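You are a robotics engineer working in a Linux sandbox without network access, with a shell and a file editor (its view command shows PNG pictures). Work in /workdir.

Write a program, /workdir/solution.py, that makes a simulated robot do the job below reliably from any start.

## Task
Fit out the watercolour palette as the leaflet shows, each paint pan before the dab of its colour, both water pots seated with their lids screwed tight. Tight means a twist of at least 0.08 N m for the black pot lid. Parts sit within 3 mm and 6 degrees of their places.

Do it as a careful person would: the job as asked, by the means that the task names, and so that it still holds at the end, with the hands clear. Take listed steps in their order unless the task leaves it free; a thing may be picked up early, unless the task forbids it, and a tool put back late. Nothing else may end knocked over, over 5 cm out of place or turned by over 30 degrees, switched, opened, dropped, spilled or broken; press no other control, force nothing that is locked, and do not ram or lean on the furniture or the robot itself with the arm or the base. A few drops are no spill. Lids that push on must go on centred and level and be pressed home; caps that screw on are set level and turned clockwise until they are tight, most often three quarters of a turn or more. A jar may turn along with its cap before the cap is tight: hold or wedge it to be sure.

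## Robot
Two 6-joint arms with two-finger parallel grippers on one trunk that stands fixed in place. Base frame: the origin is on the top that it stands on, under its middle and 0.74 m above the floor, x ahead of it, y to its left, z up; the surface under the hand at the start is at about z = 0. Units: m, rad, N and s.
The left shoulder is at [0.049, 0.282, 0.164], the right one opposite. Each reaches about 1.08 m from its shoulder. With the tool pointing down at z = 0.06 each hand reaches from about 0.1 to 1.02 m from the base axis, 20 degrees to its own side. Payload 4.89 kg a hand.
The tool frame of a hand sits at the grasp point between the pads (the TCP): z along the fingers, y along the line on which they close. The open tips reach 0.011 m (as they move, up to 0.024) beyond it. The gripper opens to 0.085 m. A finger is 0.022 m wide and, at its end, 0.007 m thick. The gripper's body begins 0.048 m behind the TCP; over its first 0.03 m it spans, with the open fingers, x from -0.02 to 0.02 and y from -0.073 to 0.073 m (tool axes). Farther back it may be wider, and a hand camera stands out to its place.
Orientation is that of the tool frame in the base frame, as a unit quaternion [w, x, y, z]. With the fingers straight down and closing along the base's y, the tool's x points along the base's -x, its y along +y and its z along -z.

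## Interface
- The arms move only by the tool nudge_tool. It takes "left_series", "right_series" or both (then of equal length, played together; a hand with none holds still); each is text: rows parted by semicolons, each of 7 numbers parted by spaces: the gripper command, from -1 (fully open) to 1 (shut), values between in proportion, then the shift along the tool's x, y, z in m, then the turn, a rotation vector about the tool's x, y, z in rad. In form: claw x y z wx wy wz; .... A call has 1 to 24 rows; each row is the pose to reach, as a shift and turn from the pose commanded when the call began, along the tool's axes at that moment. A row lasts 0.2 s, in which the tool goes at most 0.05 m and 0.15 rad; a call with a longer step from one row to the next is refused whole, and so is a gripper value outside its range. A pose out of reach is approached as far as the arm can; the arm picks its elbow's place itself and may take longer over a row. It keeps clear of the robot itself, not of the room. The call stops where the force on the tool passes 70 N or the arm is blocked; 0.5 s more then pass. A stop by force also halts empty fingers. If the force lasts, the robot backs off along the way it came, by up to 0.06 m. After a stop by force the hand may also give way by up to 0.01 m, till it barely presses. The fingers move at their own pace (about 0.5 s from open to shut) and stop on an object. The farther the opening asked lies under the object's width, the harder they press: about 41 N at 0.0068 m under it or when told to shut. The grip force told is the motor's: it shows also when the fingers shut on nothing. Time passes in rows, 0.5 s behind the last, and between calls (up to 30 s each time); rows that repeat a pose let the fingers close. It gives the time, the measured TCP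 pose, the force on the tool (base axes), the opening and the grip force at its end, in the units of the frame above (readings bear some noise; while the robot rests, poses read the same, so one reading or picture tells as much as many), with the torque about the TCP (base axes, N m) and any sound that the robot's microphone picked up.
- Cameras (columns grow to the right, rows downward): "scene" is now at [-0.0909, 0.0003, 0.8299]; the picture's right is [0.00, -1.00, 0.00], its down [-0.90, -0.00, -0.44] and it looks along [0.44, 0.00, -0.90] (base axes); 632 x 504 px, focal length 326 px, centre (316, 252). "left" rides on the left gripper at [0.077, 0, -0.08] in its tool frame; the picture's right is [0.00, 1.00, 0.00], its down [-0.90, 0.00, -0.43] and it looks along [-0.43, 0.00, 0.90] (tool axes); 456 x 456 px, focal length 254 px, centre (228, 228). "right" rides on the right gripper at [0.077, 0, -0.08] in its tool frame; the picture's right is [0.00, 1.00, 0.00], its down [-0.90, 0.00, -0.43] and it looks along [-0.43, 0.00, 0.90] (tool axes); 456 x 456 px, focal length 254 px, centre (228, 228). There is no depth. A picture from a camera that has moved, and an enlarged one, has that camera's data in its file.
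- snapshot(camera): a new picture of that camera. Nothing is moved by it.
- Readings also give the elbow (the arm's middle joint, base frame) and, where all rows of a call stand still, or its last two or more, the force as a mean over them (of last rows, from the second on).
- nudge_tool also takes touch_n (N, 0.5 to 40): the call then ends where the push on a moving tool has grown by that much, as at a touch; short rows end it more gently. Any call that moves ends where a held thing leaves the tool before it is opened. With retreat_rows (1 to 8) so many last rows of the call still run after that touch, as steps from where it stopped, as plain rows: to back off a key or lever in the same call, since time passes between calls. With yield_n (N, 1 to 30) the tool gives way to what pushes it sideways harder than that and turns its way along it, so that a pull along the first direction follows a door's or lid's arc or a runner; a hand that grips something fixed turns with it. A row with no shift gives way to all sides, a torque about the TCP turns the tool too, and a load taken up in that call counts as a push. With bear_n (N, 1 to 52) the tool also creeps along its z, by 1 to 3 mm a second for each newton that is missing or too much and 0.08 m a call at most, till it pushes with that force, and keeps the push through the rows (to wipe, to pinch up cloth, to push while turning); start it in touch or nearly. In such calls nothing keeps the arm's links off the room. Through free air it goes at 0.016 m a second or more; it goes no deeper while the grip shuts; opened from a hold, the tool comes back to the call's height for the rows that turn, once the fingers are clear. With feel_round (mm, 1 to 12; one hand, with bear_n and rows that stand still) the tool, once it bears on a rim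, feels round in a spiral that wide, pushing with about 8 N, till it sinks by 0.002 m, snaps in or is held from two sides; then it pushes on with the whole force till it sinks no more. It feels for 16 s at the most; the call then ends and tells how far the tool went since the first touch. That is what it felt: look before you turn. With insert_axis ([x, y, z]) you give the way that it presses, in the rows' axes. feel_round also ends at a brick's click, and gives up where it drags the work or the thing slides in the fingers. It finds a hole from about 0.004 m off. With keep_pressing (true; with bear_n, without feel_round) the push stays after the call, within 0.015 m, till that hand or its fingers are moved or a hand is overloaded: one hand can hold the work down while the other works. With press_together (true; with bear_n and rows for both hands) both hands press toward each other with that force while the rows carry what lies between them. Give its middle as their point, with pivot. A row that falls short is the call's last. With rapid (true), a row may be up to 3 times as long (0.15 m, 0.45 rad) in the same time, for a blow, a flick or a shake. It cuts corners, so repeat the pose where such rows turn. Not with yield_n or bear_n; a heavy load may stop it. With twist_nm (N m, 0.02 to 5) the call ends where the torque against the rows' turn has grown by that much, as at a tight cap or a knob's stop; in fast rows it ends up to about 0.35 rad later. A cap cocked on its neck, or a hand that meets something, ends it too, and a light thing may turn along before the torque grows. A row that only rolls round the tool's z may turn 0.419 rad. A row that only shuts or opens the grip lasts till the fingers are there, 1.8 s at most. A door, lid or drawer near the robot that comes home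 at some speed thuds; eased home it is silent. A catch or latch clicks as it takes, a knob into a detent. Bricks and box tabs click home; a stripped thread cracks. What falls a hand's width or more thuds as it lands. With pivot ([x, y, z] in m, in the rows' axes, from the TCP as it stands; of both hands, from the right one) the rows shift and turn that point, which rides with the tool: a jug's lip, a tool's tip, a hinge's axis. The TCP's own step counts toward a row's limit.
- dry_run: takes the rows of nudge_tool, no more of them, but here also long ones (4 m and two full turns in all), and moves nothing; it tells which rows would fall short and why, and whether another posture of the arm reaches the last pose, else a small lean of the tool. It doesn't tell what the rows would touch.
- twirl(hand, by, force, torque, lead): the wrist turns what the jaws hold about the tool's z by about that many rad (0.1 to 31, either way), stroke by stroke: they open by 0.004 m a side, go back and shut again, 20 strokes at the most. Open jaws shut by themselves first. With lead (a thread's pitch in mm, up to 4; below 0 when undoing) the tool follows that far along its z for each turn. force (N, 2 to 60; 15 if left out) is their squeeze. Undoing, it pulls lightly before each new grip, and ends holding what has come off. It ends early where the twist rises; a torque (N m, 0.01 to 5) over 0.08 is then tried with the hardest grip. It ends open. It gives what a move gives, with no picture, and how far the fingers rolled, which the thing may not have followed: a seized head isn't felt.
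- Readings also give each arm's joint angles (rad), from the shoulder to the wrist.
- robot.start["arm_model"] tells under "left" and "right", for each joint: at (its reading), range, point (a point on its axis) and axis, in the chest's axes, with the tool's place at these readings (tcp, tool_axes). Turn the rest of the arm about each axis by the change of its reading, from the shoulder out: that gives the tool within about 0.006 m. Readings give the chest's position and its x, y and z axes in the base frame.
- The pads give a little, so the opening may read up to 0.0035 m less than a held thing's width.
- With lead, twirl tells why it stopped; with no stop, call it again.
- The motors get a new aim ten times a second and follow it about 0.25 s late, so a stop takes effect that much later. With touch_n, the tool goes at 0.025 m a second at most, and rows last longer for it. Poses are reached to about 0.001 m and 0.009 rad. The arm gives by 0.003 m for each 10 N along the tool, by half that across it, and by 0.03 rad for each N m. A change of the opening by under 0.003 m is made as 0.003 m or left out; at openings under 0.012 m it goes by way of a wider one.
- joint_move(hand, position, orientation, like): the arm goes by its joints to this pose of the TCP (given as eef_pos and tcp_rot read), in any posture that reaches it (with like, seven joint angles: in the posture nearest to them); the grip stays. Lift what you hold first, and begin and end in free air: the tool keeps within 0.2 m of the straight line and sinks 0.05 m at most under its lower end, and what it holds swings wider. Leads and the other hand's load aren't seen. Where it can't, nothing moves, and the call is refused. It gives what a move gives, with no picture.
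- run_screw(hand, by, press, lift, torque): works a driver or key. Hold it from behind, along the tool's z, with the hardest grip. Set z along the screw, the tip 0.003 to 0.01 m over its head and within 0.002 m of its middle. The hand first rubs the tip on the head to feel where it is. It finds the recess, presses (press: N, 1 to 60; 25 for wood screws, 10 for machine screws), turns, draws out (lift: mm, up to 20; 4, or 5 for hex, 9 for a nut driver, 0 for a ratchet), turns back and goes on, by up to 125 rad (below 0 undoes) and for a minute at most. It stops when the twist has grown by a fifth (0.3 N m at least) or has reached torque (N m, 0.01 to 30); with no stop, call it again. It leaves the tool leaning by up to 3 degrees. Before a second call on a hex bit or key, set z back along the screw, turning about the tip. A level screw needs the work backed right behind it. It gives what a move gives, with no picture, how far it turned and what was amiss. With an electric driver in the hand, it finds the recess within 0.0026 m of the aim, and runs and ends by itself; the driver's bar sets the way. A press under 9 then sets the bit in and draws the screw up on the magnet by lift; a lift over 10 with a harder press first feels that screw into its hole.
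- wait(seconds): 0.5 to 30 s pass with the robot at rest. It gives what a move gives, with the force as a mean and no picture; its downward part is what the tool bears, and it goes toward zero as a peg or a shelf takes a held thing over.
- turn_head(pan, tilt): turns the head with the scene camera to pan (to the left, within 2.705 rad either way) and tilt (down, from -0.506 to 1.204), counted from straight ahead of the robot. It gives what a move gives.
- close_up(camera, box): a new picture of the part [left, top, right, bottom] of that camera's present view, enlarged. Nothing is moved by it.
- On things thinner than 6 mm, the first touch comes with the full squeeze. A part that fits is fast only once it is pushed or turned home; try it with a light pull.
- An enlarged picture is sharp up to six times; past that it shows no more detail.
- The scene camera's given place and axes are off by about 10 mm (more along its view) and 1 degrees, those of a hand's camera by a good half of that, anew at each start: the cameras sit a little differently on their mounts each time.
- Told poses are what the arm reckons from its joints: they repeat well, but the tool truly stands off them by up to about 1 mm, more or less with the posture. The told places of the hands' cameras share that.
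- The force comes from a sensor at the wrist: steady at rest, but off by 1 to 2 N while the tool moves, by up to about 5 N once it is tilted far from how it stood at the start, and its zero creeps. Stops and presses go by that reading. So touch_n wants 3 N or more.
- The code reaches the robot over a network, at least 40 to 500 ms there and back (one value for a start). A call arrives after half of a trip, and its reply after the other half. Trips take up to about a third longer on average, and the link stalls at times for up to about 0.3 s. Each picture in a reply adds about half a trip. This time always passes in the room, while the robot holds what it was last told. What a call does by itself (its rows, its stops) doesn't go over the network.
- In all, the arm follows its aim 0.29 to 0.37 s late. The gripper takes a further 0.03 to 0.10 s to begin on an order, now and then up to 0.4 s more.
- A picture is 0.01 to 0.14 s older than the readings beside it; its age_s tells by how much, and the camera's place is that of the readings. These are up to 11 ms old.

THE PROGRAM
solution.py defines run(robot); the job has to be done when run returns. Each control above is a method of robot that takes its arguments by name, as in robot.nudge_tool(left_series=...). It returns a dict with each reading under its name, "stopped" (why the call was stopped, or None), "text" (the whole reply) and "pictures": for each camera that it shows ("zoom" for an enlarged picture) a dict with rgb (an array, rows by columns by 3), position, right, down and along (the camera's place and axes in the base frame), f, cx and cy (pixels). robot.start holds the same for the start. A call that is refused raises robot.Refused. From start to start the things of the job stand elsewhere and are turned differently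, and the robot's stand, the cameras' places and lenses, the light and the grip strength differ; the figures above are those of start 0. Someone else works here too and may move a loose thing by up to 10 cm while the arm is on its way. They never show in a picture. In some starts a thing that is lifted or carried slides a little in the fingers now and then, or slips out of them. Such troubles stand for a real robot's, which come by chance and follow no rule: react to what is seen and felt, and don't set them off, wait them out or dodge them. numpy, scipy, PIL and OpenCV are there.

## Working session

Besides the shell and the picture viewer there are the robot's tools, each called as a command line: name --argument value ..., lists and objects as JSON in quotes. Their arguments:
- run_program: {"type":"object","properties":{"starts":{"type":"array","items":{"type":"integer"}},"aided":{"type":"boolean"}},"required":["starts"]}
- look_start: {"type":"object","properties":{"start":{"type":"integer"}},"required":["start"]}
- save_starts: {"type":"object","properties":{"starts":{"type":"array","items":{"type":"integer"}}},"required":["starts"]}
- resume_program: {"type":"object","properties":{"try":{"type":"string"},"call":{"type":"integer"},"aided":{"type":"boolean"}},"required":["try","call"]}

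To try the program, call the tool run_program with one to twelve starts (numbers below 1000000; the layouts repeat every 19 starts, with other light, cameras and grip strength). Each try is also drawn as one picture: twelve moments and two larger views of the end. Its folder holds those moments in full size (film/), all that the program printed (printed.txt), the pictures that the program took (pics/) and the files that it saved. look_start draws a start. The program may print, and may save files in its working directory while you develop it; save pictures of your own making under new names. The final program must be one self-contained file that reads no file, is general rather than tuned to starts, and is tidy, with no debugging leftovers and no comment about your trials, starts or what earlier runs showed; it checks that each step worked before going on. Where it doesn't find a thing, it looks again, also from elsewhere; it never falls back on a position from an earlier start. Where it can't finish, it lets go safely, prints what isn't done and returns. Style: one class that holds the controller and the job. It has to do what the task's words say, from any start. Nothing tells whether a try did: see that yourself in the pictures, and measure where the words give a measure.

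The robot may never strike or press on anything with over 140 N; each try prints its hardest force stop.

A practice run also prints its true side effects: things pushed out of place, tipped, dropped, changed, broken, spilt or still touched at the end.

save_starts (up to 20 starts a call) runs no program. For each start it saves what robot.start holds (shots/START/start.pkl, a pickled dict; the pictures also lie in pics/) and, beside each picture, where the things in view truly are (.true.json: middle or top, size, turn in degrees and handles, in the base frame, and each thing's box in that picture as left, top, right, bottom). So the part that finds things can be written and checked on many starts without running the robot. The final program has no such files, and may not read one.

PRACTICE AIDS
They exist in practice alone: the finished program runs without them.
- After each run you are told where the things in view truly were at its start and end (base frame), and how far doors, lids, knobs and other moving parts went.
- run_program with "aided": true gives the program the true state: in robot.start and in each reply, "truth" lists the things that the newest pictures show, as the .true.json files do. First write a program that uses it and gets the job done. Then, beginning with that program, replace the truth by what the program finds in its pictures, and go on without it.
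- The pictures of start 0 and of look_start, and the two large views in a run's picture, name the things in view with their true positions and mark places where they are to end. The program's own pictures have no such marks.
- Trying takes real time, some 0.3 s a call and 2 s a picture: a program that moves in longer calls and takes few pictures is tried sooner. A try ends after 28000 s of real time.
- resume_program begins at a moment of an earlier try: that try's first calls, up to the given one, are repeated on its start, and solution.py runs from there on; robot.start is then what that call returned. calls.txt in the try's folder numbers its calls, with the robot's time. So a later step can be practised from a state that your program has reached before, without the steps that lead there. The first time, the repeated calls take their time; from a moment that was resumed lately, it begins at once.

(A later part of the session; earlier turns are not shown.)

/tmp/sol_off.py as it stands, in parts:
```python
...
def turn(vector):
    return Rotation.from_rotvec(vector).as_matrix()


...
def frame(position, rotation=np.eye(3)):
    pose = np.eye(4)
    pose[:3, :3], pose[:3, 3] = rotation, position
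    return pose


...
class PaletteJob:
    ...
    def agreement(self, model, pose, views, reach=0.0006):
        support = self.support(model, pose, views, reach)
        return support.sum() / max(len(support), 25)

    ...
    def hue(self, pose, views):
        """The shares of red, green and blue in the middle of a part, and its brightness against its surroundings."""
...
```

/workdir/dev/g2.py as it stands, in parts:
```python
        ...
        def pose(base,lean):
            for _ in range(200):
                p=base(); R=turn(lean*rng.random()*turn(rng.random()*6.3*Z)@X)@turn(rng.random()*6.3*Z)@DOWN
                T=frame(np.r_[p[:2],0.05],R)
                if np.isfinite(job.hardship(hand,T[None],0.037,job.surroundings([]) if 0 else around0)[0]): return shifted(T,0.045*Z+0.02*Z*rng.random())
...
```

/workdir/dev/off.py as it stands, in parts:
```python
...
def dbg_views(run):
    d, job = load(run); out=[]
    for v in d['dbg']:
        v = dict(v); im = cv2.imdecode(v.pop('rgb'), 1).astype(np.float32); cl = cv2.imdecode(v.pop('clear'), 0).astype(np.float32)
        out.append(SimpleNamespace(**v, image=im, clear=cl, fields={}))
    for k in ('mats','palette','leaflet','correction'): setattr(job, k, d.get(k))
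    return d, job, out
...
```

```bash
cd /workdir; cat src/45_stock.py src/60_handle.py
```

```text
    # -------------------------------------------------------------- taking stock

    def look_around(self, hand, target, radius):
        """Views of the surroundings of a point from three sides, and from other sides each time."""
        height, views = 0.15 + 1.15 * radius, []
        region = target + edge_oval(NONE, radius, 24)[:, :3]
        spin = turn(0.7 * sum(np.linalg.norm(earlier - target) < 0.05 for earlier in self.surveyed) * Z)
        self.surveyed.append(target)
        for ahead, aside in ((-0.1, -0.42), (0.4, -0.05), (0.05, 0.3), (0.35, -0.4), (0.35, 0.3), (0.0, -0.7), (0.6, 0.0), (0.0, 0.0)):
            eye = target + height * spin @ (ahead, SIDE[hand] * aside, 1)
            if len(views) < 3 and self.go(hand, self.look_from(hand, eye, target), FULL_OPENING):
                self.settle(hand)
                views.append(self.hide_fingers(self.photo(hand, region, 2)))
        return views

    def missing(self):
        """How many parts of each kind there should be besides the ones known for sure."""
        counts = {kind: count - sum(part.kind == kind and part.sure for part in self.parts) for kind, count in self.stock.items()}
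        return {kind: count for kind, count in counts.items() if count > 0}

    def doubtful(self, kind):
        """The parts of a kind that have only been made out faintly, the likeliest first."""
        return sorted((part for part in self.parts if part.kind == kind and not part.sure), key=lambda part: -part.evidence)

    def slot_of(self, part):
        return next((slot for slot in self.slots if slot.part is part), None)

    def forget(self, part):
        self.parts = self.others(part)
        if self.slot_of(part):
            self.slot_of(part).part = None

    def covered(self, pot):
        return any(part.kind == "lid" and self.overlap(part, pot) for part in self.parts)

    def find_lid_on(self, slot, views):
        """Notes a lid that lies on the pot of a slot, straight or askew."""
        guesses = [self.landing_of(slot) @ frame(NONE, turn(0.2 * axis)) for axis in (NONE, X, -X, Y, -Y)]
        guesses = self.search(self.models["lid"], guesses, grid(span(0.008, 0.002), span(0.008, 0.002), span(0.004, 0.004)), views, 0.0012)
        poses = [self.fit(self.models["lid"], guess, views, (0.003, 0.002, 0.0015, 0.001), [0.005, 0.005, 0.003, 0.1, 0.1, 0.2])
                 for guess in (guesses[0], guesses[0] @ TURNED_OVER)]
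        sighting = max((self.judged("lid", pose, views) for pose in poses), key=lambda sighting: sighting.evidence)
        if sighting.sure and sighting.plausible:
            self.parts.append(sighting)

    def confirm(self, part, views):
        """Checks that a part is still where it was, and forgets it if it isn't."""
        slot = self.slot_of(part)
        if part.kind == "pot" and self.covered(part):
            return
        nearby = [other for other in self.others(part) if self.distance_to(other, part.pose[:3, 3]) < 0.1 and not self.overlap(part, other)]
        views, model = self.without(views, nearby), self.showing(part.kind, part.pose)
        pose = self.fit(model, part.pose, views, (0.002, 0.0015, 0.001), [0.005, 0.005, 0.002, 0.05, 0.05, 0.1])
        support = self.support(model, pose, views, 0.0008)
        if len(support) < 25:
            return
        if support.mean() < (0.4 if slot else 0.55):
            self.forget(part)
        elif not slot:
            part.pose = self.aligned(part.kind, pose, part.pose)
        elif support.mean() > 0.7 and not self.near(part.kind, pose, self.place_of(slot), 1.25):
            slot.part, part.pose = None, pose

    def take_stock(self, views, middle, radius, kinds):
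        """Brings the list of parts up to date around a point."""
        within = [part for part in self.parts if np.linalg.norm((part.pose[:3, 3] - middle)[:2]) < radius]
        for slot in self.slots:
            if "lid" in self.missing() and slot.base and any(part is slot.base.part and not self.covered(part) for part in within):
                self.find_lid_on(slot, views)
        for part in within:
            if part.sure:
                self.confirm(part, views)
            else:
                self.forget(part)
        wanted = {kind: count for kind, count in self.missing().items() if kind in kinds}
        for part in self.find_parts(views, middle, radius, wanted):
            self.parts.append(part)
            if part.kind == "brush" and not self.over_palette(part.pose[:3, 3]) and part.pose[2, 3] > MAT_TOP + 0.01:
                self.cradles.append(self.levelled(part.pose, MAT_TOP))
        self.parts = [part for part in self.parts if part.sure or part.kind in self.missing()]

    def survey_mat(self, hand, kinds):
        """Finds a mat more exactly, and the parts on and around it."""
        views = self.look_around(hand, self.mats[hand][:3, 3], 0.215)
        if len(views) < 2:
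            return
        mat, score = self.find_flat("mat", self.mats[hand][:3, 3], (0.05, 0.05), span(0.5, 0.035), views)[0]
        if score > 0.4:
            for view in views:
                view.pose = mat @ inverse(self.fit(self.models["mat"], mat, [view], (0.003, 0.002, 0.0015, 0.001), LEVEL)) @ view.pose
            self.mats[hand] = mat
        self.take_stock(views, self.mats[hand][:3, 3], 0.22, kinds)

    def survey(self, point, radius):
        """Takes stock around a point, with the hand on its side."""
        middle = point * (1, 1, 0) + MAT_TOP * Z
        hand = min(SIDE, key=lambda hand: 0.1 * self.parked[hand] - SIDE[hand] * (middle[1] - 0.03))
        views = self.look_around(hand, middle, radius)
        if len(views) > 1:
            self.follow_palette(hand, self.without(views, self.parts))
            self.take_stock(views, middle, radius, STOCK)

    def survey_about(self, part):
        """Takes stock as far around a part's last place as it may have been moved."""
        self.survey(part.pose[:3, 3], 0.115 + SIZE[part.kind][0] / 2)

    def search_table(self, kind):
        """Looks for the missing parts of a kind, at the likeliest places first. Failing that, makes do with faint sightings."""
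        looks = [partial(self.survey, part.pose[:3, 3], 0.06) for part in self.doubtful(kind)]
        looks += [partial(self.survey, self.surveyed[-1], 0.2)] + [partial(self.survey_mat, hand, STOCK) for hand in SIDE]
        looks += [partial(self.survey, spot, 0.2) for spot in (self.palette[:3, 3], *TABLE_SPOTS)]
        for look in looks:
            if kind in self.missing():
                look()
        for part in self.doubtful(kind):
            if kind in self.missing():
                part.sure = True
            else:
                self.forget(part)
        self.stock[kind] -= self.missing().get(kind, 0)

    # ----------------------------------------------------------------- handling

    @staticmethod
    def straight(start, end, step):
        """Rows along a short straight way."""
        turning = turn_vector(end[:3, :3] @ start[:3, :3].T)
        count = int(max(np.linalg.norm((end - start)[:3, 3]) / step, np.linalg.norm(turning) / 0.12)) + 1
        shares = np.arange(1, count + 1) / count
        return [frame(start[:3, 3] + share * (end - start)[:3, 3], turn(share * turning) @ start[:3, :3]) for share in shares]

    @staticmethod
    def upward(tool):
        """The steepest way up that keeps between the fingers what is between them."""
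        return unit(Z - tool[:3, 1] * tool[2, 1])

    def rise(self, hand):
        start = self.aim[hand]
        clear = shifted(start, 0.012 * self.upward(start))
        self.play(hand, self.straight(start, clear, 0.007) + self.straight(clear, shifted(start, HOVER * self.upward(start)), 0.018))

    def descend(self, hand, goal, up):
        """Goes over a pose and down to it, or to a touch. Returns how far short of the pose it ended."""
        above = shifted(goal, max((self.aim[hand] - goal)[:3, 3] @ up, 0) * up)
        self.play(hand, self.straight(self.aim[hand], above, 0.02) + self.straight(above, goal, 0.005), touch_n=5)
        return (self.measured(hand) - goal)[:3, 3] @ up

    def set_fingers(self, hand, opening):
        self.play(hand, [self.aim[hand]] * 2, max(opening, 0))

    def holds(self, hand, width):
        return width - 0.004 < self.reading[f"{hand}_gripper_width"] < width + 0.002

    def close_view(self, hand, kind, pose, margin):
        """An enlarged picture of a part and a margin around it."""
        return self.photo(hand, carry(pose, grid([-1, 1], [-1, 1], [-1, 1]) * (SIZE[kind] / 2 + margin)))

    def look_again(self, hand, part):
        """Checks from close by that a part is about where it was, and notes where exactly."""
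        self.settle(hand)
        kind, reach = part.kind, 0.012
        views, model = [self.hide_fingers(self.close_view(hand, kind, part.pose, reach))], self.showing(kind, part.pose)
        yaws = [0] if kind in ("lid", "dish") and part.pose[2, 2] > 0.99 else span(0.3, 0.1)
        guesses = [frame(part.pose[:3, 3], turn(yaw * Z) @ part.pose[:3, :3]) for yaw in yaws]
        guesses = self.search(model[::2], guesses, grid(span(reach, 0.0015), span(reach, 0.0015), [0]), views, 0.001)
        in_pocket = kind in POCKETED and self.over_palette(part.pose[:3, 3])
        leeway = [0.005, 0.005, 0.002, 0.15, 0.15, 0.2] if in_pocket else [0.005, 0.005, 0.0005, 0.015, 0.015, 0.2]
        guesses = [part.pose] + guesses[:2]
        if kind == "lid" and abs(part.pose[2, 2]) > 0.7:
            guesses += [guess @ TURNED_OVER for guess in guesses]
        if in_pocket and kind == "pan":
            guesses += [shifted(part.pose, 0.002 * Z) @ frame(NONE, turn(0.26 * axis)) for axis in (X, -X, Y, -Y)]
        poses = [self.fit(model, pose, views, (0.002, 0.002, 0.0015, 0.001, 0.0006), leeway) for pose in guesses]
        best = max((self.judged(kind, pose, views) for pose in poses), key=lambda sighting: sighting.evidence)
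        if best.agreement < (0.85 if in_pocket and kind == "pan" else 0.6) or best.evidence < 0.08:
            return False
        if kind == "pan" and best.pose[2, 2] > 0.7 and not part.tints + best.tints:
            return False
        part.pose = self.aligned(kind, best.pose, part.pose)
        part.tints += best.tints
        return True

    def pick(self, part, move, slot):
        """Takes a part for a slot as planned. Returns whether the hand holds it; if not, what is known of it is brought up to date."""
        hand, planned, known = move.hand, part.pose @ move.grip, bool(part.tints)
        if not self.go(hand, shifted(planned, HOVER * self.upward(planned)), move.width + GRIP_PLAY):
            self.failures.append((hand, planned))
            return False
        if not self.look_again(hand, part) and part.doubts < 2:
            part.doubts += 1
            self.survey_about(part)
            return False
        tool = part.pose @ move.grip
        if np.any(np.greater(gap(tool, planned), (0.004, 0.1))) or bool(part.tints) != known or self.part_for(slot) is not part:
            return False
        if not self.in_reach(hand, [tool], move.width + GRIP_PLAY):
            self.failures.append((hand, tool))
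            return False
        if self.descend(hand, tool, self.upward(tool)) < 0.003:
            self.set_fingers(hand, move.width - SQUEEZE)
            if self.holds(hand, move.width):
                self.load = SimpleNamespace(hand=hand, part=part, grip=move.grip, width=move.width, setbacks=0)
                self.rise(hand)
                return self.still_held()
            self.set_fingers(hand, move.width + GRIP_PLAY)
        self.rise(hand)
        self.failures.append((hand, tool))
        self.phantoms.append(part.pose)
        self.forget(part)
        self.survey_about(part)
        return False

    def still_held(self):
        """Whether the hand still holds its load. If it has slipped out, looks where it went."""
        load = self.load
        if self.holds(load.hand, load.width):
            return True
        self.settle(load.hand)
        if self.reading[f"{load.hand}_gripper_width"] > max(load.width - SQUEEZE, 0) + 0.003:
            self.let_go()
        else:
            load.part.pose, self.load = self.aim[load.hand] @ inverse(load.grip), None
            self.forget(load.part)
            self.survey_about(load.part)
        return False

    def look_in_hand(self):
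        """Measures how the held part sits between the fingers. Returns whether it could.

        One view tells little about distance, so a slide along the fingers is believed sooner than one across them.
        """
        load, kind = self.load, self.load.part.kind
        view = self.close_view(load.hand, kind, self.aim[load.hand] @ inverse(load.grip), 0.01)
        view.opening = load.width + 0.004
        views, model, axes = [self.hide_fingers(view)], self.models[kind], view.tool[:3, :3]
        expected = view.tool @ inverse(load.grip)
        pitched = [frame(expected[:3, 3], turn(pitch * axes[:, 1]) @ expected[:3, :3]) for pitch in span(0.48, 0.06)]
        poses, scores = [], []
        for sideways, handicap in ((0, 0), (0.01, 0.12)):
            shifts = grid(span(sideways, 0.001), [0], span(0.01, 0.001)) @ axes.T
            leeway = [0.0001 + 0.3 * sideways, 0.001, 0.002, 0.015, 0.08, 0.015]
            for guess in [expected] + self.search(model[::2], pitched, shifts, views, 0.0007)[:2]:
                poses.append(self.fit(model, guess, views, (0.0015, 0.001, 0.0006, 0.0004), leeway, axes))
                scores.append(self.agreement(model, poses[-1], views, 0.0004) - handicap + 0.04 * (guess is expected))
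        if max(scores) < 0.4:
            return False
        load.grip = inverse(self.aligned(kind, poses[np.argmax(scores)], expected)) @ view.tool
        return True

    def look_at_palette(self, hand):
        """Measures the palette's pose from where the hand stands. Returns whether it was about where it was thought."""
        view, parts = self.hide_fingers(self.photo(hand)), self.parts
        if self.load:
            parts = self.others(self.load.part) + [SimpleNamespace(kind=self.load.part.kind, pose=view.tool @ inverse(self.load.grip))]
        return self.follow_palette(hand, self.without([view], parts))

    def push_down(self, hand, **options):
        self.play(hand, [self.aim[hand]] * 5, bear_n=SEATING_PUSH, insert_axis=(-self.aim[hand][2, :3]).tolist(), **options)
        self.settle(hand)

    def press_in(self, hand, tool, rim):
        """Lowers the load to where it bears, and feels for its pocket if that is on the rim. Returns whether it got down to the pose."""
        if self.descend(hand, shifted(tool, 0.013 * Z), Z) > 0.003:
            return False
        self.settle(hand)
        self.descend(hand, shifted(tool, -0.003 * Z), Z)
        if rim:
            self.push_down(hand)
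            if (self.measured(hand) - tool)[2, 3] > rim:
                self.push_down(hand, feel_round=3)
        return (self.measured(hand) - tool)[2, 3] < max(rim or 0, 0.0025)

    def release(self):
        """Opens the fingers and takes the hand up. Returns the pose that the part was let go in."""
        hand, pose = self.load.hand, self.measured(self.load.hand) @ inverse(self.load.grip)
        self.load = None
        self.set_fingers(hand, self.reading[f"{hand}_gripper_width"] + GRIP_PLAY)
        self.rise(hand)
        return pose

    def put(self, move):
        """Brings the load to the goal of a move and checks how it sits. After a setback it is still held."""
        load, part, palette = self.load, self.load.part, self.palette
        hand, bottom = load.hand, carry(move.goal, self.outline(part.kind))[:, 2].min()
        there = self.go(hand, shifted(move.goal @ load.grip, max(TALLEST_PART + 0.008 - bottom, 0.022) * Z))
        if not self.still_held():
            return
        load.setbacks += 1
        if not there:
            self.failures.append((hand, move.goal @ load.grip))
            return
        self.settle(hand)
        before = load.grip
        self.look_in_hand()
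        if move.slot and not self.look_at_palette(hand):
            return
        if np.any(np.greater(gap(load.grip, before), (0.005, 0.12))) and load.setbacks < 3:
            return
        goal = self.palette @ inverse(palette) @ move.goal if move.slot else move.goal
        seated = self.press_in(hand, goal @ load.grip, move.slot and RIM_HEIGHT.get(part.kind))
        if not self.still_held():
            return
        if move.slot and not seated:
            self.rise(hand)
            return
        goal = shifted(goal, (self.release() - goal)[:3, 3] * (1, 1, 0))
        part.pose, part.doubts = goal if move.slot else self.come_to_rest(part.kind, goal), 0
        if not self.look_again(hand, part):
            self.forget(part)
            self.survey_about(part)
        elif move.slot:
            self.look_at_palette(hand)

    def let_go(self):
        """Sets the load down gently, at a free spot if the hand can get there."""
        hand, part = self.load.hand, self.load.part
        for spot in self.free_spots(part, self.aim[hand][:3, 3]):
            if self.go(hand, frame(spot + 0.11 * Z, self.aim[hand][:3, :3])):
                break
        self.descend(hand, shifted(self.aim[hand], -self.aim[hand][2, 3] * Z), Z)
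        part.pose = self.release()
        self.forget(part)
        self.survey_about(part)

    # ----------------------------------------------------------------- the lids

    def plan_stroke(self, lid, slot):
        """A hand and the tool pose from which it can best turn a lid through one stroke, or None."""
        around, width = self.surroundings(self.others(lid, slot.base.part)), SIZE["lid"][0]
        position = np.r_[lid.pose[:2, 3], self.landing_of(slot)[2, 3] - GRIP_DEPTHS["lid"][0] + self.tip_length(width)]
        angles = np.arange(0, STROKE + LAST_STEP * LAST_STEPS + 0.2, 0.2)
        for hand in sorted(SIDE, key=self.parked.get):
            starts = [frame(position, turn(yaw * Z) @ DOWN) for yaw in np.radians(range(0, 360, 20))]
            strokes = [np.array([self.rolled(start, angle) for angle in angles]) for start in starts]
            costs = [self.hardship(hand, stroke, width, around).sum() for stroke in strokes]
            for best in np.argsort(costs)[:6]:
                if np.isfinite(costs[best]) and self.go(hand, shifted(starts[best], HOVER * Z), width + GRIP_PLAY):
                    if self.in_reach(hand, strokes[best], width):
                        return hand, starts[best]
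        return None

    @staticmethod
    def rolled(tool, angle):
        return tool @ frame(NONE, turn(angle * Z))

    def tighten(self, hand, zero):
        """Turns on in small steps while the twist rises. Returns whether it rose far enough."""
        for step in range(LAST_STEPS):
            self.play(hand, [self.rolled(self.aim[hand], LAST_STEP)] * 2)
            twist = self.reading[f"{hand}_ft_torque"][2] - zero
            if twist > TIGHT_TWIST:
                return True
            if step > 2 and twist < 0.035:
                break
        return False

    def screw(self, lid, slot):
        """Screws down a lid that rests on its pot. Returns whether it is down and tight; if not, it is left loose."""
        found = self.plan_stroke(lid, slot)
        if not found:
            return False
        (hand, start), width = found, SIZE["lid"][0]
        self.settle(hand)
        first, tight = start[2, 3], False
        for _ in range(int(1.6 * THREAD_TRAVEL / THREAD_PITCH * 2 * np.pi / STROKE) + 1):
            if self.descend(hand, start, Z) > 0.003:
                break
            zero = self.reading[f"{hand}_ft_torque"][2]
            self.set_fingers(hand, width - SQUEEZE)
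            if not self.holds(hand, width):
                break
            level = self.measured(hand)[2, 3]
            rows = [self.rolled(self.aim[hand], angle) for angle in np.arange(1, STROKE / STROKE_ROW + 1) * STROKE_ROW]
            stopped = self.play(hand, rows, bear_n=4, twist_nm=0.05)
            self.aim[hand] = self.measured(hand)
            if stopped or self.reading[f"{hand}_ft_torque"][2] - zero > 0.05:
                tight = self.tighten(hand, zero)
            start = shifted(start, (self.measured(hand)[2, 3] - level) * Z)
            if tight:
                break
            self.set_fingers(hand, width + GRIP_PLAY)
            self.play(hand, self.straight(self.measured(hand), shifted(start, 0.001 * Z), 0.01))
            self.settle(hand)
        done = tight and first - start[2, 3] > THREAD_TRAVEL - 0.002
        if not done and (tight or first - start[2, 3] > 0.001):
            self.unscrew(hand)
        self.set_fingers(hand, width + GRIP_PLAY)
        self.rise(hand)
        return done

    def unscrew(self, hand):
        turns = THREAD_TRAVEL / THREAD_PITCH + 0.2
        self.reading.update(self.robot.twirl(hand=hand, by=-2 * np.pi * turns, force=20, lead=-1000 * THREAD_PITCH))
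        self.aim[hand] = self.measured(hand)
```

```bash
cd /workdir; cat src/70_job.py; cat dev/b0.py dev/b1.py dev/b2.py dev/chk.py dev/off.py dev/build.sh
```

```text
    # ------------------------------------------------------------------ the job

    @staticmethod
    def mismatch(part, slot):
        """How unlike a pan's paint and a dab are. Hue counts more than brightness, which sheen changes."""
        if not part.tints:
            return 1
        paint, dab = (tint / max(tint.max(), 1) for tint in (np.median(part.tints, axis=0), slot.tint))
        return np.sum((paint - dab - 0.67 * np.mean(paint - dab)) ** 2)

    def part_for(self, slot):
        """The loose part that belongs in a slot, or first of all a pan whose paint has yet to be seen."""
        loose = [part for part in self.parts if part.kind == slot.kind and part.colour == slot.colour and not self.slot_of(part)]
        if slot.kind != "pan" or not loose:
            return min(loose, key=lambda part: gap(part.pose, self.place_of(slot))[0], default=None)
        unseen = [part for part in loose if not part.tints]
        if unseen and slot is self.slots[0] and slot.tries < MOST_TRIES - 5:
            return unseen[0]
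        empty = [other for other in self.slots if other.kind == "pan" and not other.part]
        costs = [[self.mismatch(part, other) for part in loose] for other in empty]
        return next((loose[column] for row, column in zip(*linear_sum_assignment(costs)) if empty[row] is slot), None)

    def advance(self, slot):
        """Takes the next step toward filling a slot."""
        if slot.kind in self.missing():
            self.search_table(slot.kind)
        part = self.load.part if self.load else self.part_for(slot)
        if part is None:
            slot.tries = MOST_TRIES
            return
        if not self.load and self.near(part.kind, part.pose, self.landing_of(slot), 1.5 if part.kind == "lid" else 1):
            if not slot.loose or self.screw(part, slot):
                part.pose = self.aligned(part.kind, self.place_of(slot), part.pose)
                slot.part, slot.loose, self.failures = part, False, []
                return
        move = self.plan(part, slot)
        if move and (self.load or self.pick(part, move, slot)):
            self.put(move)
        elif not move and self.load:
            self.let_go()
        elif not move:
            self.failures = []
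            slot.tries += 2
            self.survey_about(part)

    def next_slot(self):
        """The first slot in the leaflet's order that is still to be filled."""
        return next((slot for slot in self.slots
                     if not slot.part and slot.tries < MOST_TRIES and (not slot.base or slot.base.part)), None)

    def fill_slots(self):
        """Works through the empty slots, with a limited number of tries for each."""
        self.stock = dict(STOCK)
        for slot in self.slots:
            slot.tries = 0
        while slot := self.next_slot():
            slot.tries += 1
            self.advance(slot)
            if self.load and slot.tries >= MOST_TRIES:
                self.let_go()

    def work(self):
        if not any(self.find_furnishings(pan, tilt) for pan, tilt in ((0, 1.1), (0.15, 1.0), (-0.15, 1.2))):
            self.slots = []
            return
        self.survey_mat("right", ("pot", "lid", "dish", "brush"))
        self.survey_mat("left", ("pan",))
        for _ in range(ROUNDS):
            self.fill_slots()
            self.survey(self.palette[:3, 3], 0.18)
            if all(slot.part for slot in self.slots):
                return

    def finish(self):
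        """Takes the hands clear and tells how far the job got."""
        if self.load:
            self.let_go()
        if not self.slots:
            print("Not done: the palette was not found.")
            return
        for hand in SIDE:
            if not self.parked[hand] and not self.park(hand):
                self.rise(hand)
        undone = [slot.name for slot in self.slots if not slot.part]
        print(f"Not done: {', '.join(undone)}." if undone else "The palette is fitted out.")


def run(robot):
    job = PaletteJob(robot)
    try:
        job.work()
    except robot.Refused as refusal:
        print(f"The robot refused a call: {refusal}")
    finally:
        job.finish()
# collect first held-brush views after a pick
exec(open('/workdir/dev/off.py').read())
cases=[]
for run in sys.argv[1:]:
    d,job=load(run); log=d['log']; vs=d['dbg']
    for i,v in enumerate(vs[:-2]):
        if v['tag']=='held' and v['items'][0][0]=='brush' and vs[i-1]['tag']=='again':
            hand=v['camera']; held=inverse(v['tool'])@v['items'][0][1]
            b=vs[i-1]; pc=[c for c in log[b['call']:v['call']] if f'{hand}_gripper_width' in c[2]]
            w=[r[f'{hand}_gripper_width'] for _,_,r in pc]; k=next((j for j in range(1,len(w)) if w[j]<w[0]-0.004),None)
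            if k is None: continue
            job.reading=pc[k][2]; exp=inverse(job.measured(hand))@b['items'][0][1]; exp[1,3]=0
            cases.append(dict(run=run,call=v['call'],hand=hand,view={q:v[q] for q in v if q!='clear'},held=held,exp=exp))
pickle.dump(cases,open('/tmp/b0.pkl','wb')); print(len(cases))
exec(open('/workdir/dev/off.py').read())
np.set_printoptions(precision=1)
cases=pickle.load(open('/tmp/b0.pkl','rb')); d,job=load('runs/025_start118')
def mk(c):
    v=dict(c['view']); im=cv2.imdecode(v.pop('rgb'),1).astype(np.float32); return SimpleNamespace(**v,image=im,fields={},clear=np.ones(im.shape[:2],np.float32))
def diff(a,b): return np.r_[(a-b)[:3,3]*1000,np.degrees(np.arcsin(a[2,0])-np.arcsin(b[2,0]))]
def run_case(c):
    view=mk(c); job.close_view=lambda *a: view; job.aim[c['hand']]=view.tool
    job.load=SimpleNamespace(hand=c['hand'],part=SimpleNamespace(kind='brush'),grip=inverse(c['exp']),width=0.012)
    ok=job.look_in_hand(); return view,inverse(job.load.grip),ok
if __name__=='__main__':
    res=[]; ims=[]
    for c in cases:
        view,p,ok=run_case(c); e=diff(p,c['exp']); res.append(e)
        if abs(e[2])>3 or abs(e[3])>3 or abs(e[0])>1 or not ok:
            print(c['run'][5:],c['call'],ok,e,diff(c['held'],c['exp']),round(job.agreement(job.models['brush'],view.tool@p,[view],0.0004),2))
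            view.image=255*(view.image/255)**0.7
            im=draw(job,view,[(job.models['brush'],view.tool@c['exp'],(255,255,0)),(job.models['brush'],view.tool@p,(0,255,0))])
            im[(view.clear<0.5)&((np.indices(view.clear.shape).sum(0)%8)==0)] = (255,0,255); ims.append(im)
    res=np.array(res); print('median',np.median(res,0),'mad',np.median(np.abs(res-np.median(res,0)),0)*1.48,'sd',res.std(0))
    ims=[im[:,128:328] for im in ims[:18]]
    while len(ims)%9: ims.append(ims[0]*0)
    show(np.vstack([np.hstack(ims[i:i+9]) for i in range(0,len(ims),9)]))
# rectified pictures of resting brushes, to measure their outline
exec(open('/workdir/dev/off.py').read())
ims=[]
for run in ('runs/025_start111','runs/025_start113','runs/025_start116'):
    d,job,vs=dbg_views(run)
    for i,v in enumerate(vs):
        if v.tag=='again' and v.items[0][0]=='brush' and vs[i+1].tag=='held':
            pose=v.items[0][1]; ray=unit(v.pose[:3,3]-pose[:3,3]); side=unit(np.cross(ray,pose[:3,0]))
            xs=np.arange(-0.080,0.080,0.0001); ys=np.arange(-0.009,0.009,0.0001)
            P=pose[:3,3]+xs[None,:,None]*pose[:3,0]+ys[:,None,None]*side
            im=sample(v.image,job.project(v,P)); im=(255*(np.clip(im,0,255)/255)**0.7).astype(np.uint8)
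            for x in range(0,1600,50): im[:6 if x%100 else 14,x]=(0,255,0)
            for y in range(10,180,20): im[y,::25]=(0,255,0)
            ims.append(im)
show(np.vstack(ims))
# end-state check of dev runs: truth for pans and pots, refit in the last views for lids, brushes and dishes
exec(open('/workdir/dev/off.py').read())
import re
NAMES='yellow orange red pink purple blue teal green beige brown grey black'.split()
for run in sys.argv[1:]:
    run=run.replace('runs/',''); d,job,vs=dbg_views('runs/'+run); job.make_slots([])
    tr=[r['truth'] for _,_,r in d['log'] if isinstance(r,dict) and r.get('truth')]
    last={}
    for T in tr[-30:]:
        for t in T: last[t['name']]=t
    pal=last['studio palette']; P=frame(pal['centre'][:2]+[0.02],turn(np.radians(pal['yaw'])*Z)); p0=next(t for t in d['start']['truth'] if 'palette' in t['name'])
    e=[np.linalg.norm(np.array(last[n+' paint pan']['centre'])-(P@s.place)[:3,3])*1000 for n,s in zip(NAMES,job.slots)]
    tilt=max(last[n+' paint pan']['tilt'] for n in NAMES)
    views=[v for v in vs if v.tag=='stock'][-3:]; out=[]
    for s in job.slots[14:]:
        place=job.place_of(s); m=job.showing(s.kind,place)
        q=job.fit(m,place,views,(0.003,0.002,0.0015,0.001),[0.005,0.005,0.003,0.1,0.1,0.1]); g=gap(job.aligned(s.kind,q,place),place)
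        out.append(f"{s.kind[0]}{g[0]*1000:.1f}/{np.degrees(g[1]):.0f}"+('' if job.agreement(m,q,views,0.0008)>0.7 else '?'))
    log=open(f'runs/{run}/log.txt').read()
    c={k:len(re.findall(k,log)) for k in ('FEEL','press FAILED','holds FAILED','again FAILED','go FAILED','screw FAILED','palette FAILED','held FAILED','NONE','STOP','SOUND')}
    print(run,f"pans {max(e):.1f} tilt {tilt} pal {np.linalg.norm(np.subtract(pal['centre'],p0['centre']))*1000:.0f}",' '.join(out),'maxtries',max(s.tries for s in d['slots']),{k.replace(' FAILED',''):v for k,v in c.items() if v})
"""offline helpers: build the class from src, load recorded runs"""
import glob, json, pickle, os, sys, time
import numpy as np, cv2
from PIL import Image
np.set_printoptions(suppress=True, precision=4, linewidth=200)
_src = ''.join(open(f).read() for f in sorted(glob.glob('/workdir/src/*.py')))
open('/tmp/sol_off.py','w').write(_src)
exec(compile(_src, '/tmp/sol_off.py', 'exec'), globals())
class Fake:
    class Refused(Exception): pass
    def __init__(s, start): s.start = start
def load(run):
    d = pickle.load(open(f'{run}/rec.pkl','rb'))
    job = PaletteJob(Fake(d['start']))
    return d, job
def pic(path):
    j = json.load(open(path.replace('.png','.json')))
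    j['rgb'] = np.array(Image.open(path).convert('RGB'))
    return j
def draw(job, view, items, scale=1):
    im = np.clip(view.image,0,255).astype(np.uint8).copy()
    if scale != 1: im = cv2.resize(im, None, fx=scale, fy=scale, interpolation=cv2.INTER_CUBIC)
    for model, pose, col in items:
        e, px, al = job.edges_in_sight(view, posed(model, pose))
        for p in px: cv2.circle(im, tuple(((p+0.5)*scale-0.5).round().astype(int).tolist()), 1, col, -1)
    return im
def show(im, path='/tmp/v.png'):
    Image.fromarray(im).save(path)
RUNS = {s: (glob.glob(f'/workdir/runs/010_start{s}') or glob.glob(f'/workdir/runs/009_start{s}') or glob.glob(f'/workdir/runs/008_start{s}'))[0] for s in range(19)}
def truth_of(d):
    out = []
    for r in [d['start']] + [r for _,_,r in d['log'] if isinstance(r, dict)]:
        for t in r.get('truth', []):
            if ('board' in t['name'] or 'leaflet' in t['name']): continue
            if not any(o['name']==t['name'] and np.linalg.norm(np.subtract(o['centre'], t['centre']))<0.01 for o in out): out.append(t)
    return out
def survey(s):
    d, job = load(RUNS[s])
    job.palette, job.mats, job.leaflet, job.correction = d['palette'], d['mats'], d['leaflet'], d['correction']
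    views = {}
    for hand in SIDE:
        views[hand] = []
        for v in d['views'][hand]:
            v = dict(v); im = cv2.imdecode(v.pop('rgb'), 1).astype(np.float32)
            n = im.shape[0]//2
            def jj(a, b, ax):
                g = np.median((a.take(-3, ax)+1)/(b.take(2, ax)+1)); m=(1+g)/2
                return np.concatenate([a/m, b*g/m], ax).astype(np.float32)
            im = jj(jj(im[:n,:n], im[:n,n:], 1), jj(im[n:,:n], im[n:,n:], 1), 0)
            view = SimpleNamespace(**v, image=im, fields={}, clear=np.ones(im.shape[:2], np.float32))
            views[hand].append(job.hide_fingers(view))
    return job, views, truth_of(d)
def dbg_views(run):
    d, job = load(run); out=[]
    for v in d['dbg']:
        v = dict(v); im = cv2.imdecode(v.pop('rgb'), 1).astype(np.float32); cl = cv2.imdecode(v.pop('clear'), 0).astype(np.float32)
        out.append(SimpleNamespace(**v, image=im, clear=cl, fields={}))
    for k in ('mats','palette','leaflet','correction'): setattr(job, k, d.get(k))
    return d, job, out
def sheet(ims, cols, size=456):
    ims=[cv2.resize(im,(size,size),interpolation=cv2.INTER_AREA) for im in ims]
    while len(ims)%cols: ims.append(ims[0]*0)
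    show(np.vstack([np.hstack(ims[i:i+cols]) for i in range(0,len(ims),cols)]))
#!/bin/bash
cd /workdir
if [ "$1" = final ]; then cat src/*.py > solution.py; else cat src/*.py dev/rec.py dev/x2.py $2 > solution.py; fi
python -c "import py_compile; py_compile.compile('solution.py', doraise=True)" && wc -l solution.py
```

```bash
cd /workdir; export OMP_NUM_THREADS=1 OPENBLAS_NUM_THREADS=1; python dev/b2.py; cat dev/rec.py dev/x2.py; ls runs | tail -70 | tr '\n' ' '
```

```text
# ---- dev recorder
import pickle as _pickle, time as _time
_CAP = 1700
class _Rec:
    def __init__(s, robot):
        s._r = robot; s.start = robot.start; s.Refused = robot.Refused; s.log = []; s.views = []
    def __getattr__(s, name):
        def call(**kw):
            if len(s.log) > _CAP: raise RuntimeError('dev cap on calls')
            try:
                r = getattr(s._r, name)(**kw)
            except s.Refused as e:
                s.log.append((name, kw, 'REFUSED ' + str(e))); print('DBG refused', name, e); raise
            q = dict(r)
            if 'pictures' in q: q['pictures'] = {k: {a: b for a, b in v.items() if a != 'rgb'} for k, v in q['pictures'].items()}
            s.log.append((name, kw, q))
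            return r
        return call
    def save(s, **extra):
        _pickle.dump(dict(start=s.start, log=s.log, dbg=s.views, **extra), open('rec.pkl', 'wb'))


# ---- dev instrumentation
import functools as _ft, traceback as _tb
np.set_printoptions(suppress=True, precision=2, linewidth=220)
_S = SimpleNamespace(views=[], sup=[], depth=0, cpu=_time.process_time())
def _log(job, text):
    print(f"{job.reading['t']:5.0f} #{len(job.robot.log)} {' ' * _S.depth}{text}", file=_S.file, flush=True)
def _keep(job, tag, items):
    for view in _S.views:
        im = np.clip(view.image, 0, 255).astype(np.uint8)
        job.robot.views.append(dict(tag=tag, call=view.call, items=items, rgb=cv2.imencode('.png', im)[1], clear=cv2.imencode('.png', view.clear.astype(np.uint8))[1],
                                    **{k: v for k, v in vars(view).items() if k not in ('image', 'fields', 'clear', 'call')}))
    _S.views = []
def _wrap(name):
    def deco(f):
        orig = getattr(PaletteJob, name)
        setattr(PaletteJob, name, lambda self, *a, **k: f(self, _ft.partial(orig, self), *a, **k))
    return deco
def _d(a, b, axes=np.eye(3)):
    return f"d{(a - b)[:3, 3] @ axes * 1000} r{np.degrees(turn_vector(a[:3, :3] @ b[:3, :3].T) @ axes).round(1)}"
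def _p(part):
    return f"{part.kind}@{(part.pose[:3, 3] * 1000).round().astype(int)} tilt {np.degrees(angle_between(part.pose[:3, 2], Z)):.0f}"
@_wrap('photo')
def _(job, f, *a, **k):
    v = f(*a, **k); v.call = len(job.robot.log); _S.views.append(v); return v
@_wrap('support')
def _(job, f, *a, **k):
    s = f(*a, **k); _S.sup.append((s.sum() / max(len(s), 25), len(s))); return s
@_wrap('find_palette')
def _(job, f, v):
    r = f(v); _log(job, f"find_palette {r[1]:.2f}"); return r
@_wrap('calibrate')
def _(job, f, hand):
    r = f(hand); _log(job, f"calibrate {hand} {len(r)}"); _keep(job, 'cal', [('palette', job.palette)]); return r
@_wrap('take_stock')
def _(job, f, views, middle, radius, kinds):
    before = list(job.parts); t = _time.process_time(); f(views, middle, radius, kinds)
    new = [p for p in job.parts if all(p is not q for q in before)]; gone = [q for q in before if all(p is not q for p in job.parts)]
    _log(job, f"STOCK {middle} r{radius:.2f} views {len(views)} cpu {_time.process_time() - t:.0f} gone {[_p(p) for p in gone]} new {len(new)} " +
         str([f'{_p(p)} ag {p.agreement:.2f} ev {p.evidence:.2f}' for p in new if len(new) < 5 or p.agreement < 0.8 or p.pose[2, 2] < 0.97]) + f" missing {job.missing()}")
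    _keep(job, 'stock', [(p.kind, p.pose) for p in job.parts])
@_wrap('confirm')
def _(job, f, part, views):
    _S.sup = []; p0 = part.pose; slot = job.slot_of(part); f(part, views)
    if _S.sup and (_S.sup[-1][0] < 0.75 or gap(p0, part.pose)[0] > 0.002): _log(job, f"confirm {_p(part)} {slot and slot.name} ag {_S.sup[-1][0]:.2f} n {_S.sup[-1][1]} {_d(part.pose, p0)}")
@_wrap('fill_slots')
def _(job, f):
    f(); _log(job, f"ROUND tries {[s.tries for s in job.slots]}"); print('tries', [s.tries for s in job.slots])
@_wrap('plan')
def _(job, f, part, slot):
    t = _time.process_time(); m = f(part, slot)
    lean = lambda T: np.degrees(angle_between(-T[:3, 2], Z))
    _log(job, f"PLAN {slot.name} try {slot.tries} {_p(part)} " + (f"{m.hand} cost {m.cost:.2f} w {m.width} lean {lean(part.pose @ m.grip):.0f}/{lean(m.goal @ m.grip):.0f} " + ('' if m.slot else f'STAGE {m.goal[:3, 3]} tilt {np.degrees(angle_between(m.goal[:3, 2], Z)):.0f}') if m else 'NONE') + (f" cpu {_time.process_time() - t:.1f}" if _time.process_time() - t > 1 else ''))
    return m
@_wrap('look_again')
def _(job, f, hand, part):
    _S.sup = []; p0 = part.pose; r = f(hand, part)
    _log(job, f"  again {'' if r else 'FAILED '}ag {max(s[0] for s in _S.sup):.2f} {_d(part.pose, p0)}"); _keep(job, 'again', [(part.kind, part.pose)]); return r
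@_wrap('look_in_hand')
def _(job, f):
    _S.sup = []; g0 = job.load.grip; r = f()
    _log(job, f"  held {'' if r else 'FAILED '}ag {np.array([s[0] for s in _S.sup])} {_d(inverse(job.load.grip), inverse(g0))}")
    _keep(job, 'held', [(job.load.part.kind, _S.views[-1].tool @ inverse(job.load.grip))]); return r
@_wrap('follow_palette')
def _(job, f, hand, views):
    _S.sup = []; p0 = job.palette; r = f(hand, views)
    _log(job, f"  palette {'' if r else 'FAILED '}ag {np.array([q[0] for q in _S.sup[1:3]])} n {_S.sup[0][1]} {_d(job.palette, p0)}")
    if len(views) == 1: _keep(job, 'palette', [('pockets', job.palette)])
    return r
@_wrap('press_in')
def _(job, f, hand, tool, *a):
    f0 = np.array(job.reading[hand + '_force']); n = len(job.robot.log); r = f(hand, tool, *a)
    _log(job, f"  press {'' if r else 'FAILED '}{_d(job.measured(hand), tool)} F {np.array(job.reading[hand + '_force']) - f0} calls {len(job.robot.log) - n}"); return r
@_wrap('play')
def _(job, f, hand, poses, opening=None, **k):
    p0 = job.measured(hand); t0 = job.reading['t']; r = f(hand, poses, opening, **k)
    if 'insert_axis' in k: _log(job, f"  {'FEEL' if 'feel_round' in k else 'push'} {job.reading['t'] - t0:.1f}s {_d(job.measured(hand), p0)} " + str([l for l in job.reading['text'].split(chr(10)) if 'first touch' in l]))
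    if r and 'as much as was asked' not in r and 'it sank' not in r and 'torque grew' not in r: _log(job, f"  STOP {r[:150]}")
    extra = [l for l in job.reading['text'].split('\n') if 'sound' in l or 'heard' in l]
    if extra: _log(job, f"  SOUND {extra}")
    return r
@_wrap('go')
def _(job, f, hand, goal, *a):
    r = f(hand, goal, *a)
    if not r: _log(job, f"  go FAILED {hand} {goal[:3, 3]} {goal[:3, 2]}")
    return r
@_wrap('pick')
def _(job, f, *a):
    r = f(*a)
    if not r: _log(job, f"  pick FAILED")
    return r
@_wrap('holds')
def _(job, f, hand, width):
    r = f(hand, width)
    if not r: _log(job, f"  holds FAILED {width} {job.reading[hand + '_gripper_width']} at {job.measured(hand)[:3, 3] * 1000}")
    return r
@_wrap('tighten')
def _(job, f, hand, zero):
    n = len(job.robot.log); r = f(hand, zero)
    _log(job, f"  tighten {r} zero {zero} {[q[hand + '_ft_torque'][2] for _, _, q in job.robot.log[n - 1:]]}"); return r
@_wrap('screw')
def _(job, f, lid, slot):
    n = len(job.robot.log); r = f(lid, slot)
    _log(job, f"  screw {'' if r else 'FAILED '}" + str([(round(q['right_eef_pos'][2] * 1000, 1), q['right_force'], q['right_ft_torque'][2]) for _, kw, q in job.robot.log[n:] if 'bear_n' in kw])); return r

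def run(robot):
    rec = _Rec(robot)
    if len(rec.start.get('pictures', {})) < 3:
        rec.start = dict(robot.wait(seconds=0.5)); rec.start['pictures'] = {c: robot.snapshot(camera=c)['pictures'][c] for c in ('left', 'right', 'scene')}
    job = PaletteJob(rec); _S.file = open('log.txt', 'w')
    try:
        job.work()
        job.finish()
    except Exception:
        print(_tb.format_exc())
    finally:
        print('cpu', round(_time.process_time() - _S.cpu))
        rec.save(mats=job.mats, palette=job.palette, leaflet=job.leaflet, correction=job.correction, slots=job.slots, parts=job.parts, cradles=job.cradles)
009_start4 009_start5 009_start6 009_start7 009_start8 010_start10 010_start11 010_start12 010_start13 010_start14 010_start15 010_start16 010_start17 010_start18 010_start9 011_start0 011_start4 012_start0 013_start0 014_start0 014_start1 014_start13 014_start15 014_start3 014_start5 015_start0 016_start13 016_start15 016_start3 016_start5 017_start1 017_start2 017_start4 017_start6 017_start7 017_start8 018_start0 018_start10 018_start11 018_start12 018_start14 018_start16 018_start17 018_start18 018_start9 019_start100 019_start101 019_start102 019_start103 019_start104 019_start105 019_start106 019_start107 019_start108 019_start109 020_start108 021_start108 022_start108 023_start108 024_start108 025_start110 025_start111 025_start112 025_start113 025_start114 025_start115 025_start116 025_start117 025_start118 025_start119 
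```

View /tmp/v.png

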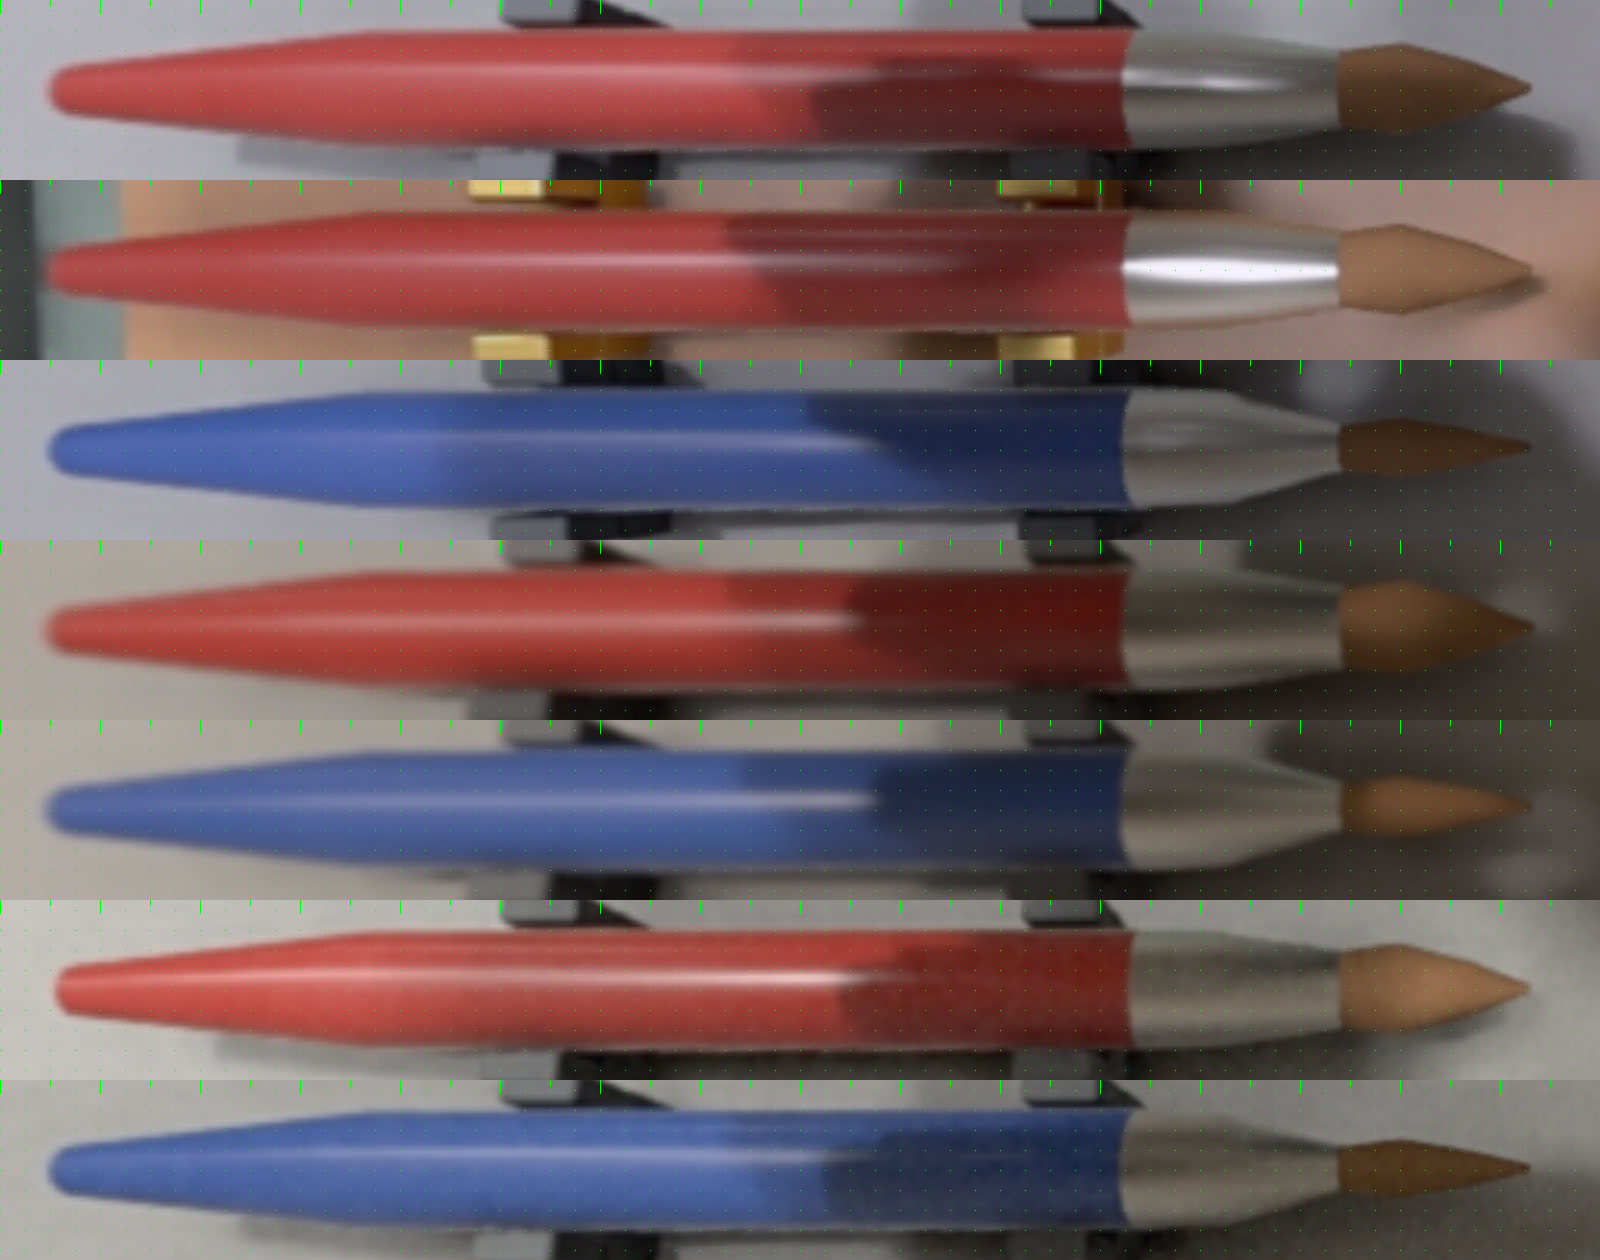

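```bash
cd /workdir; export OMP_NUM_THREADS=1 OPENBLAS_NUM_THREADS=1; cat > dev/b3.py <<'E'
# colour difference handle/ferrule for the brush poses that the program believed, and for reversed ones
exec(open('/workdir/dev/off.py').read())
def dif(job,pose,views):
    a,b=(job.hue(pose@frame(x*X),views)[0] for x in (0,0.044)); return np.linalg.norm(a-b)
R=[];W=[]
for run in sys.argv[1:]:
    d,job,vs=dbg_views(run); rs=[]
    for v in vs:
        if v.tag in('again','stock'):
            for k,p in v.items:
                if k=='brush':
                    r=dif(job,p,[v])
                    if np.isnan(r) or job.agreement(job.models['brush'],p,[v],0.001)<0.5: continue
                    w=[dif(job,p@frame(s*X,turn(np.pi*Z)),[v]) for s in (-0.018,0,0.018)]
                    rs.append(r); R.append(r); W+=w
                    if r<0.12: print(run,v.tag,v.call,round(r,3),np.round(w,3))
R=np.array(R);W=np.array(W);W=W[~np.isnan(W)]
print(len(R),np.percentile(R,[0,1,2,5,10,50]),np.percentile(W,[50,90,95,99,100]))
E
time python dev/b3.py runs/016_* runs/017_* runs/018_* runs/019_* runs/025_*
```

```text
runs/017_start7 stock 849 0.12 [0.029 0.045 0.029]
runs/018_start12 stock 47 0.019 [0.325 0.022 0.068]
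runs/018_start12 stock 55 0.004 [0.32  0.249 0.013]
runs/018_start12 stock 62 0.07 [0.136 0.171 0.031]
runs/018_start12 again 698 0.034 [  nan 0.045 0.019]
runs/018_start12 again 721 0.013 [0.26  0.052 0.014]
runs/018_start12 again 726 0.015 [  nan 0.012 0.097]
runs/018_start12 again 742 0.033 [  nan 0.029 0.068]
runs/018_start12 stock 819 0.024 [0.332 0.067 0.005]
runs/018_start12 stock 826 0.026 [0.236 0.011 0.03 ]
runs/018_start12 stock 833 0.049 [0.264 0.022 0.046]
runs/019_start107 stock 50 0.024 [0.337 0.027 0.066]
runs/019_start107 stock 50 0.006 [0.333 0.09  0.035]
runs/019_start107 stock 57 0.003 [0.316 0.263 0.013]
runs/019_start107 stock 57 0.009 [0.341 0.236 0.023]
runs/019_start107 stock 64 0.066 [0.145 0.157 0.014]
runs/019_start107 stock 64 0.023 [0.328 0.118 0.024]
runs/019_start107 again 703 0.034 [  nan 0.067 0.02 ]
runs/019_start107 again 720 0.051 [  nan   nan 0.018]
runs/019_start107 again 726 0.008 [0.299 0.102 0.016]
runs/019_start107 again 730 0.003 [  nan 0.09  0.065]
runs/019_start107 stock 832 0.018 [0.227 0.247 0.019]
runs/019_start107 stock 839 0.026 [0.26  0.183 0.064]
runs/019_start107 stock 846 0.033 [0.232 0.109 0.028]
632 [0.003  0.0137 0.0251 0.1604 0.2066 0.2981] [0.029  0.0686 0.0894 0.2305 0.341 ]
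real	1m28.061s
user	1m24.079s
sys	0m3.079s
```

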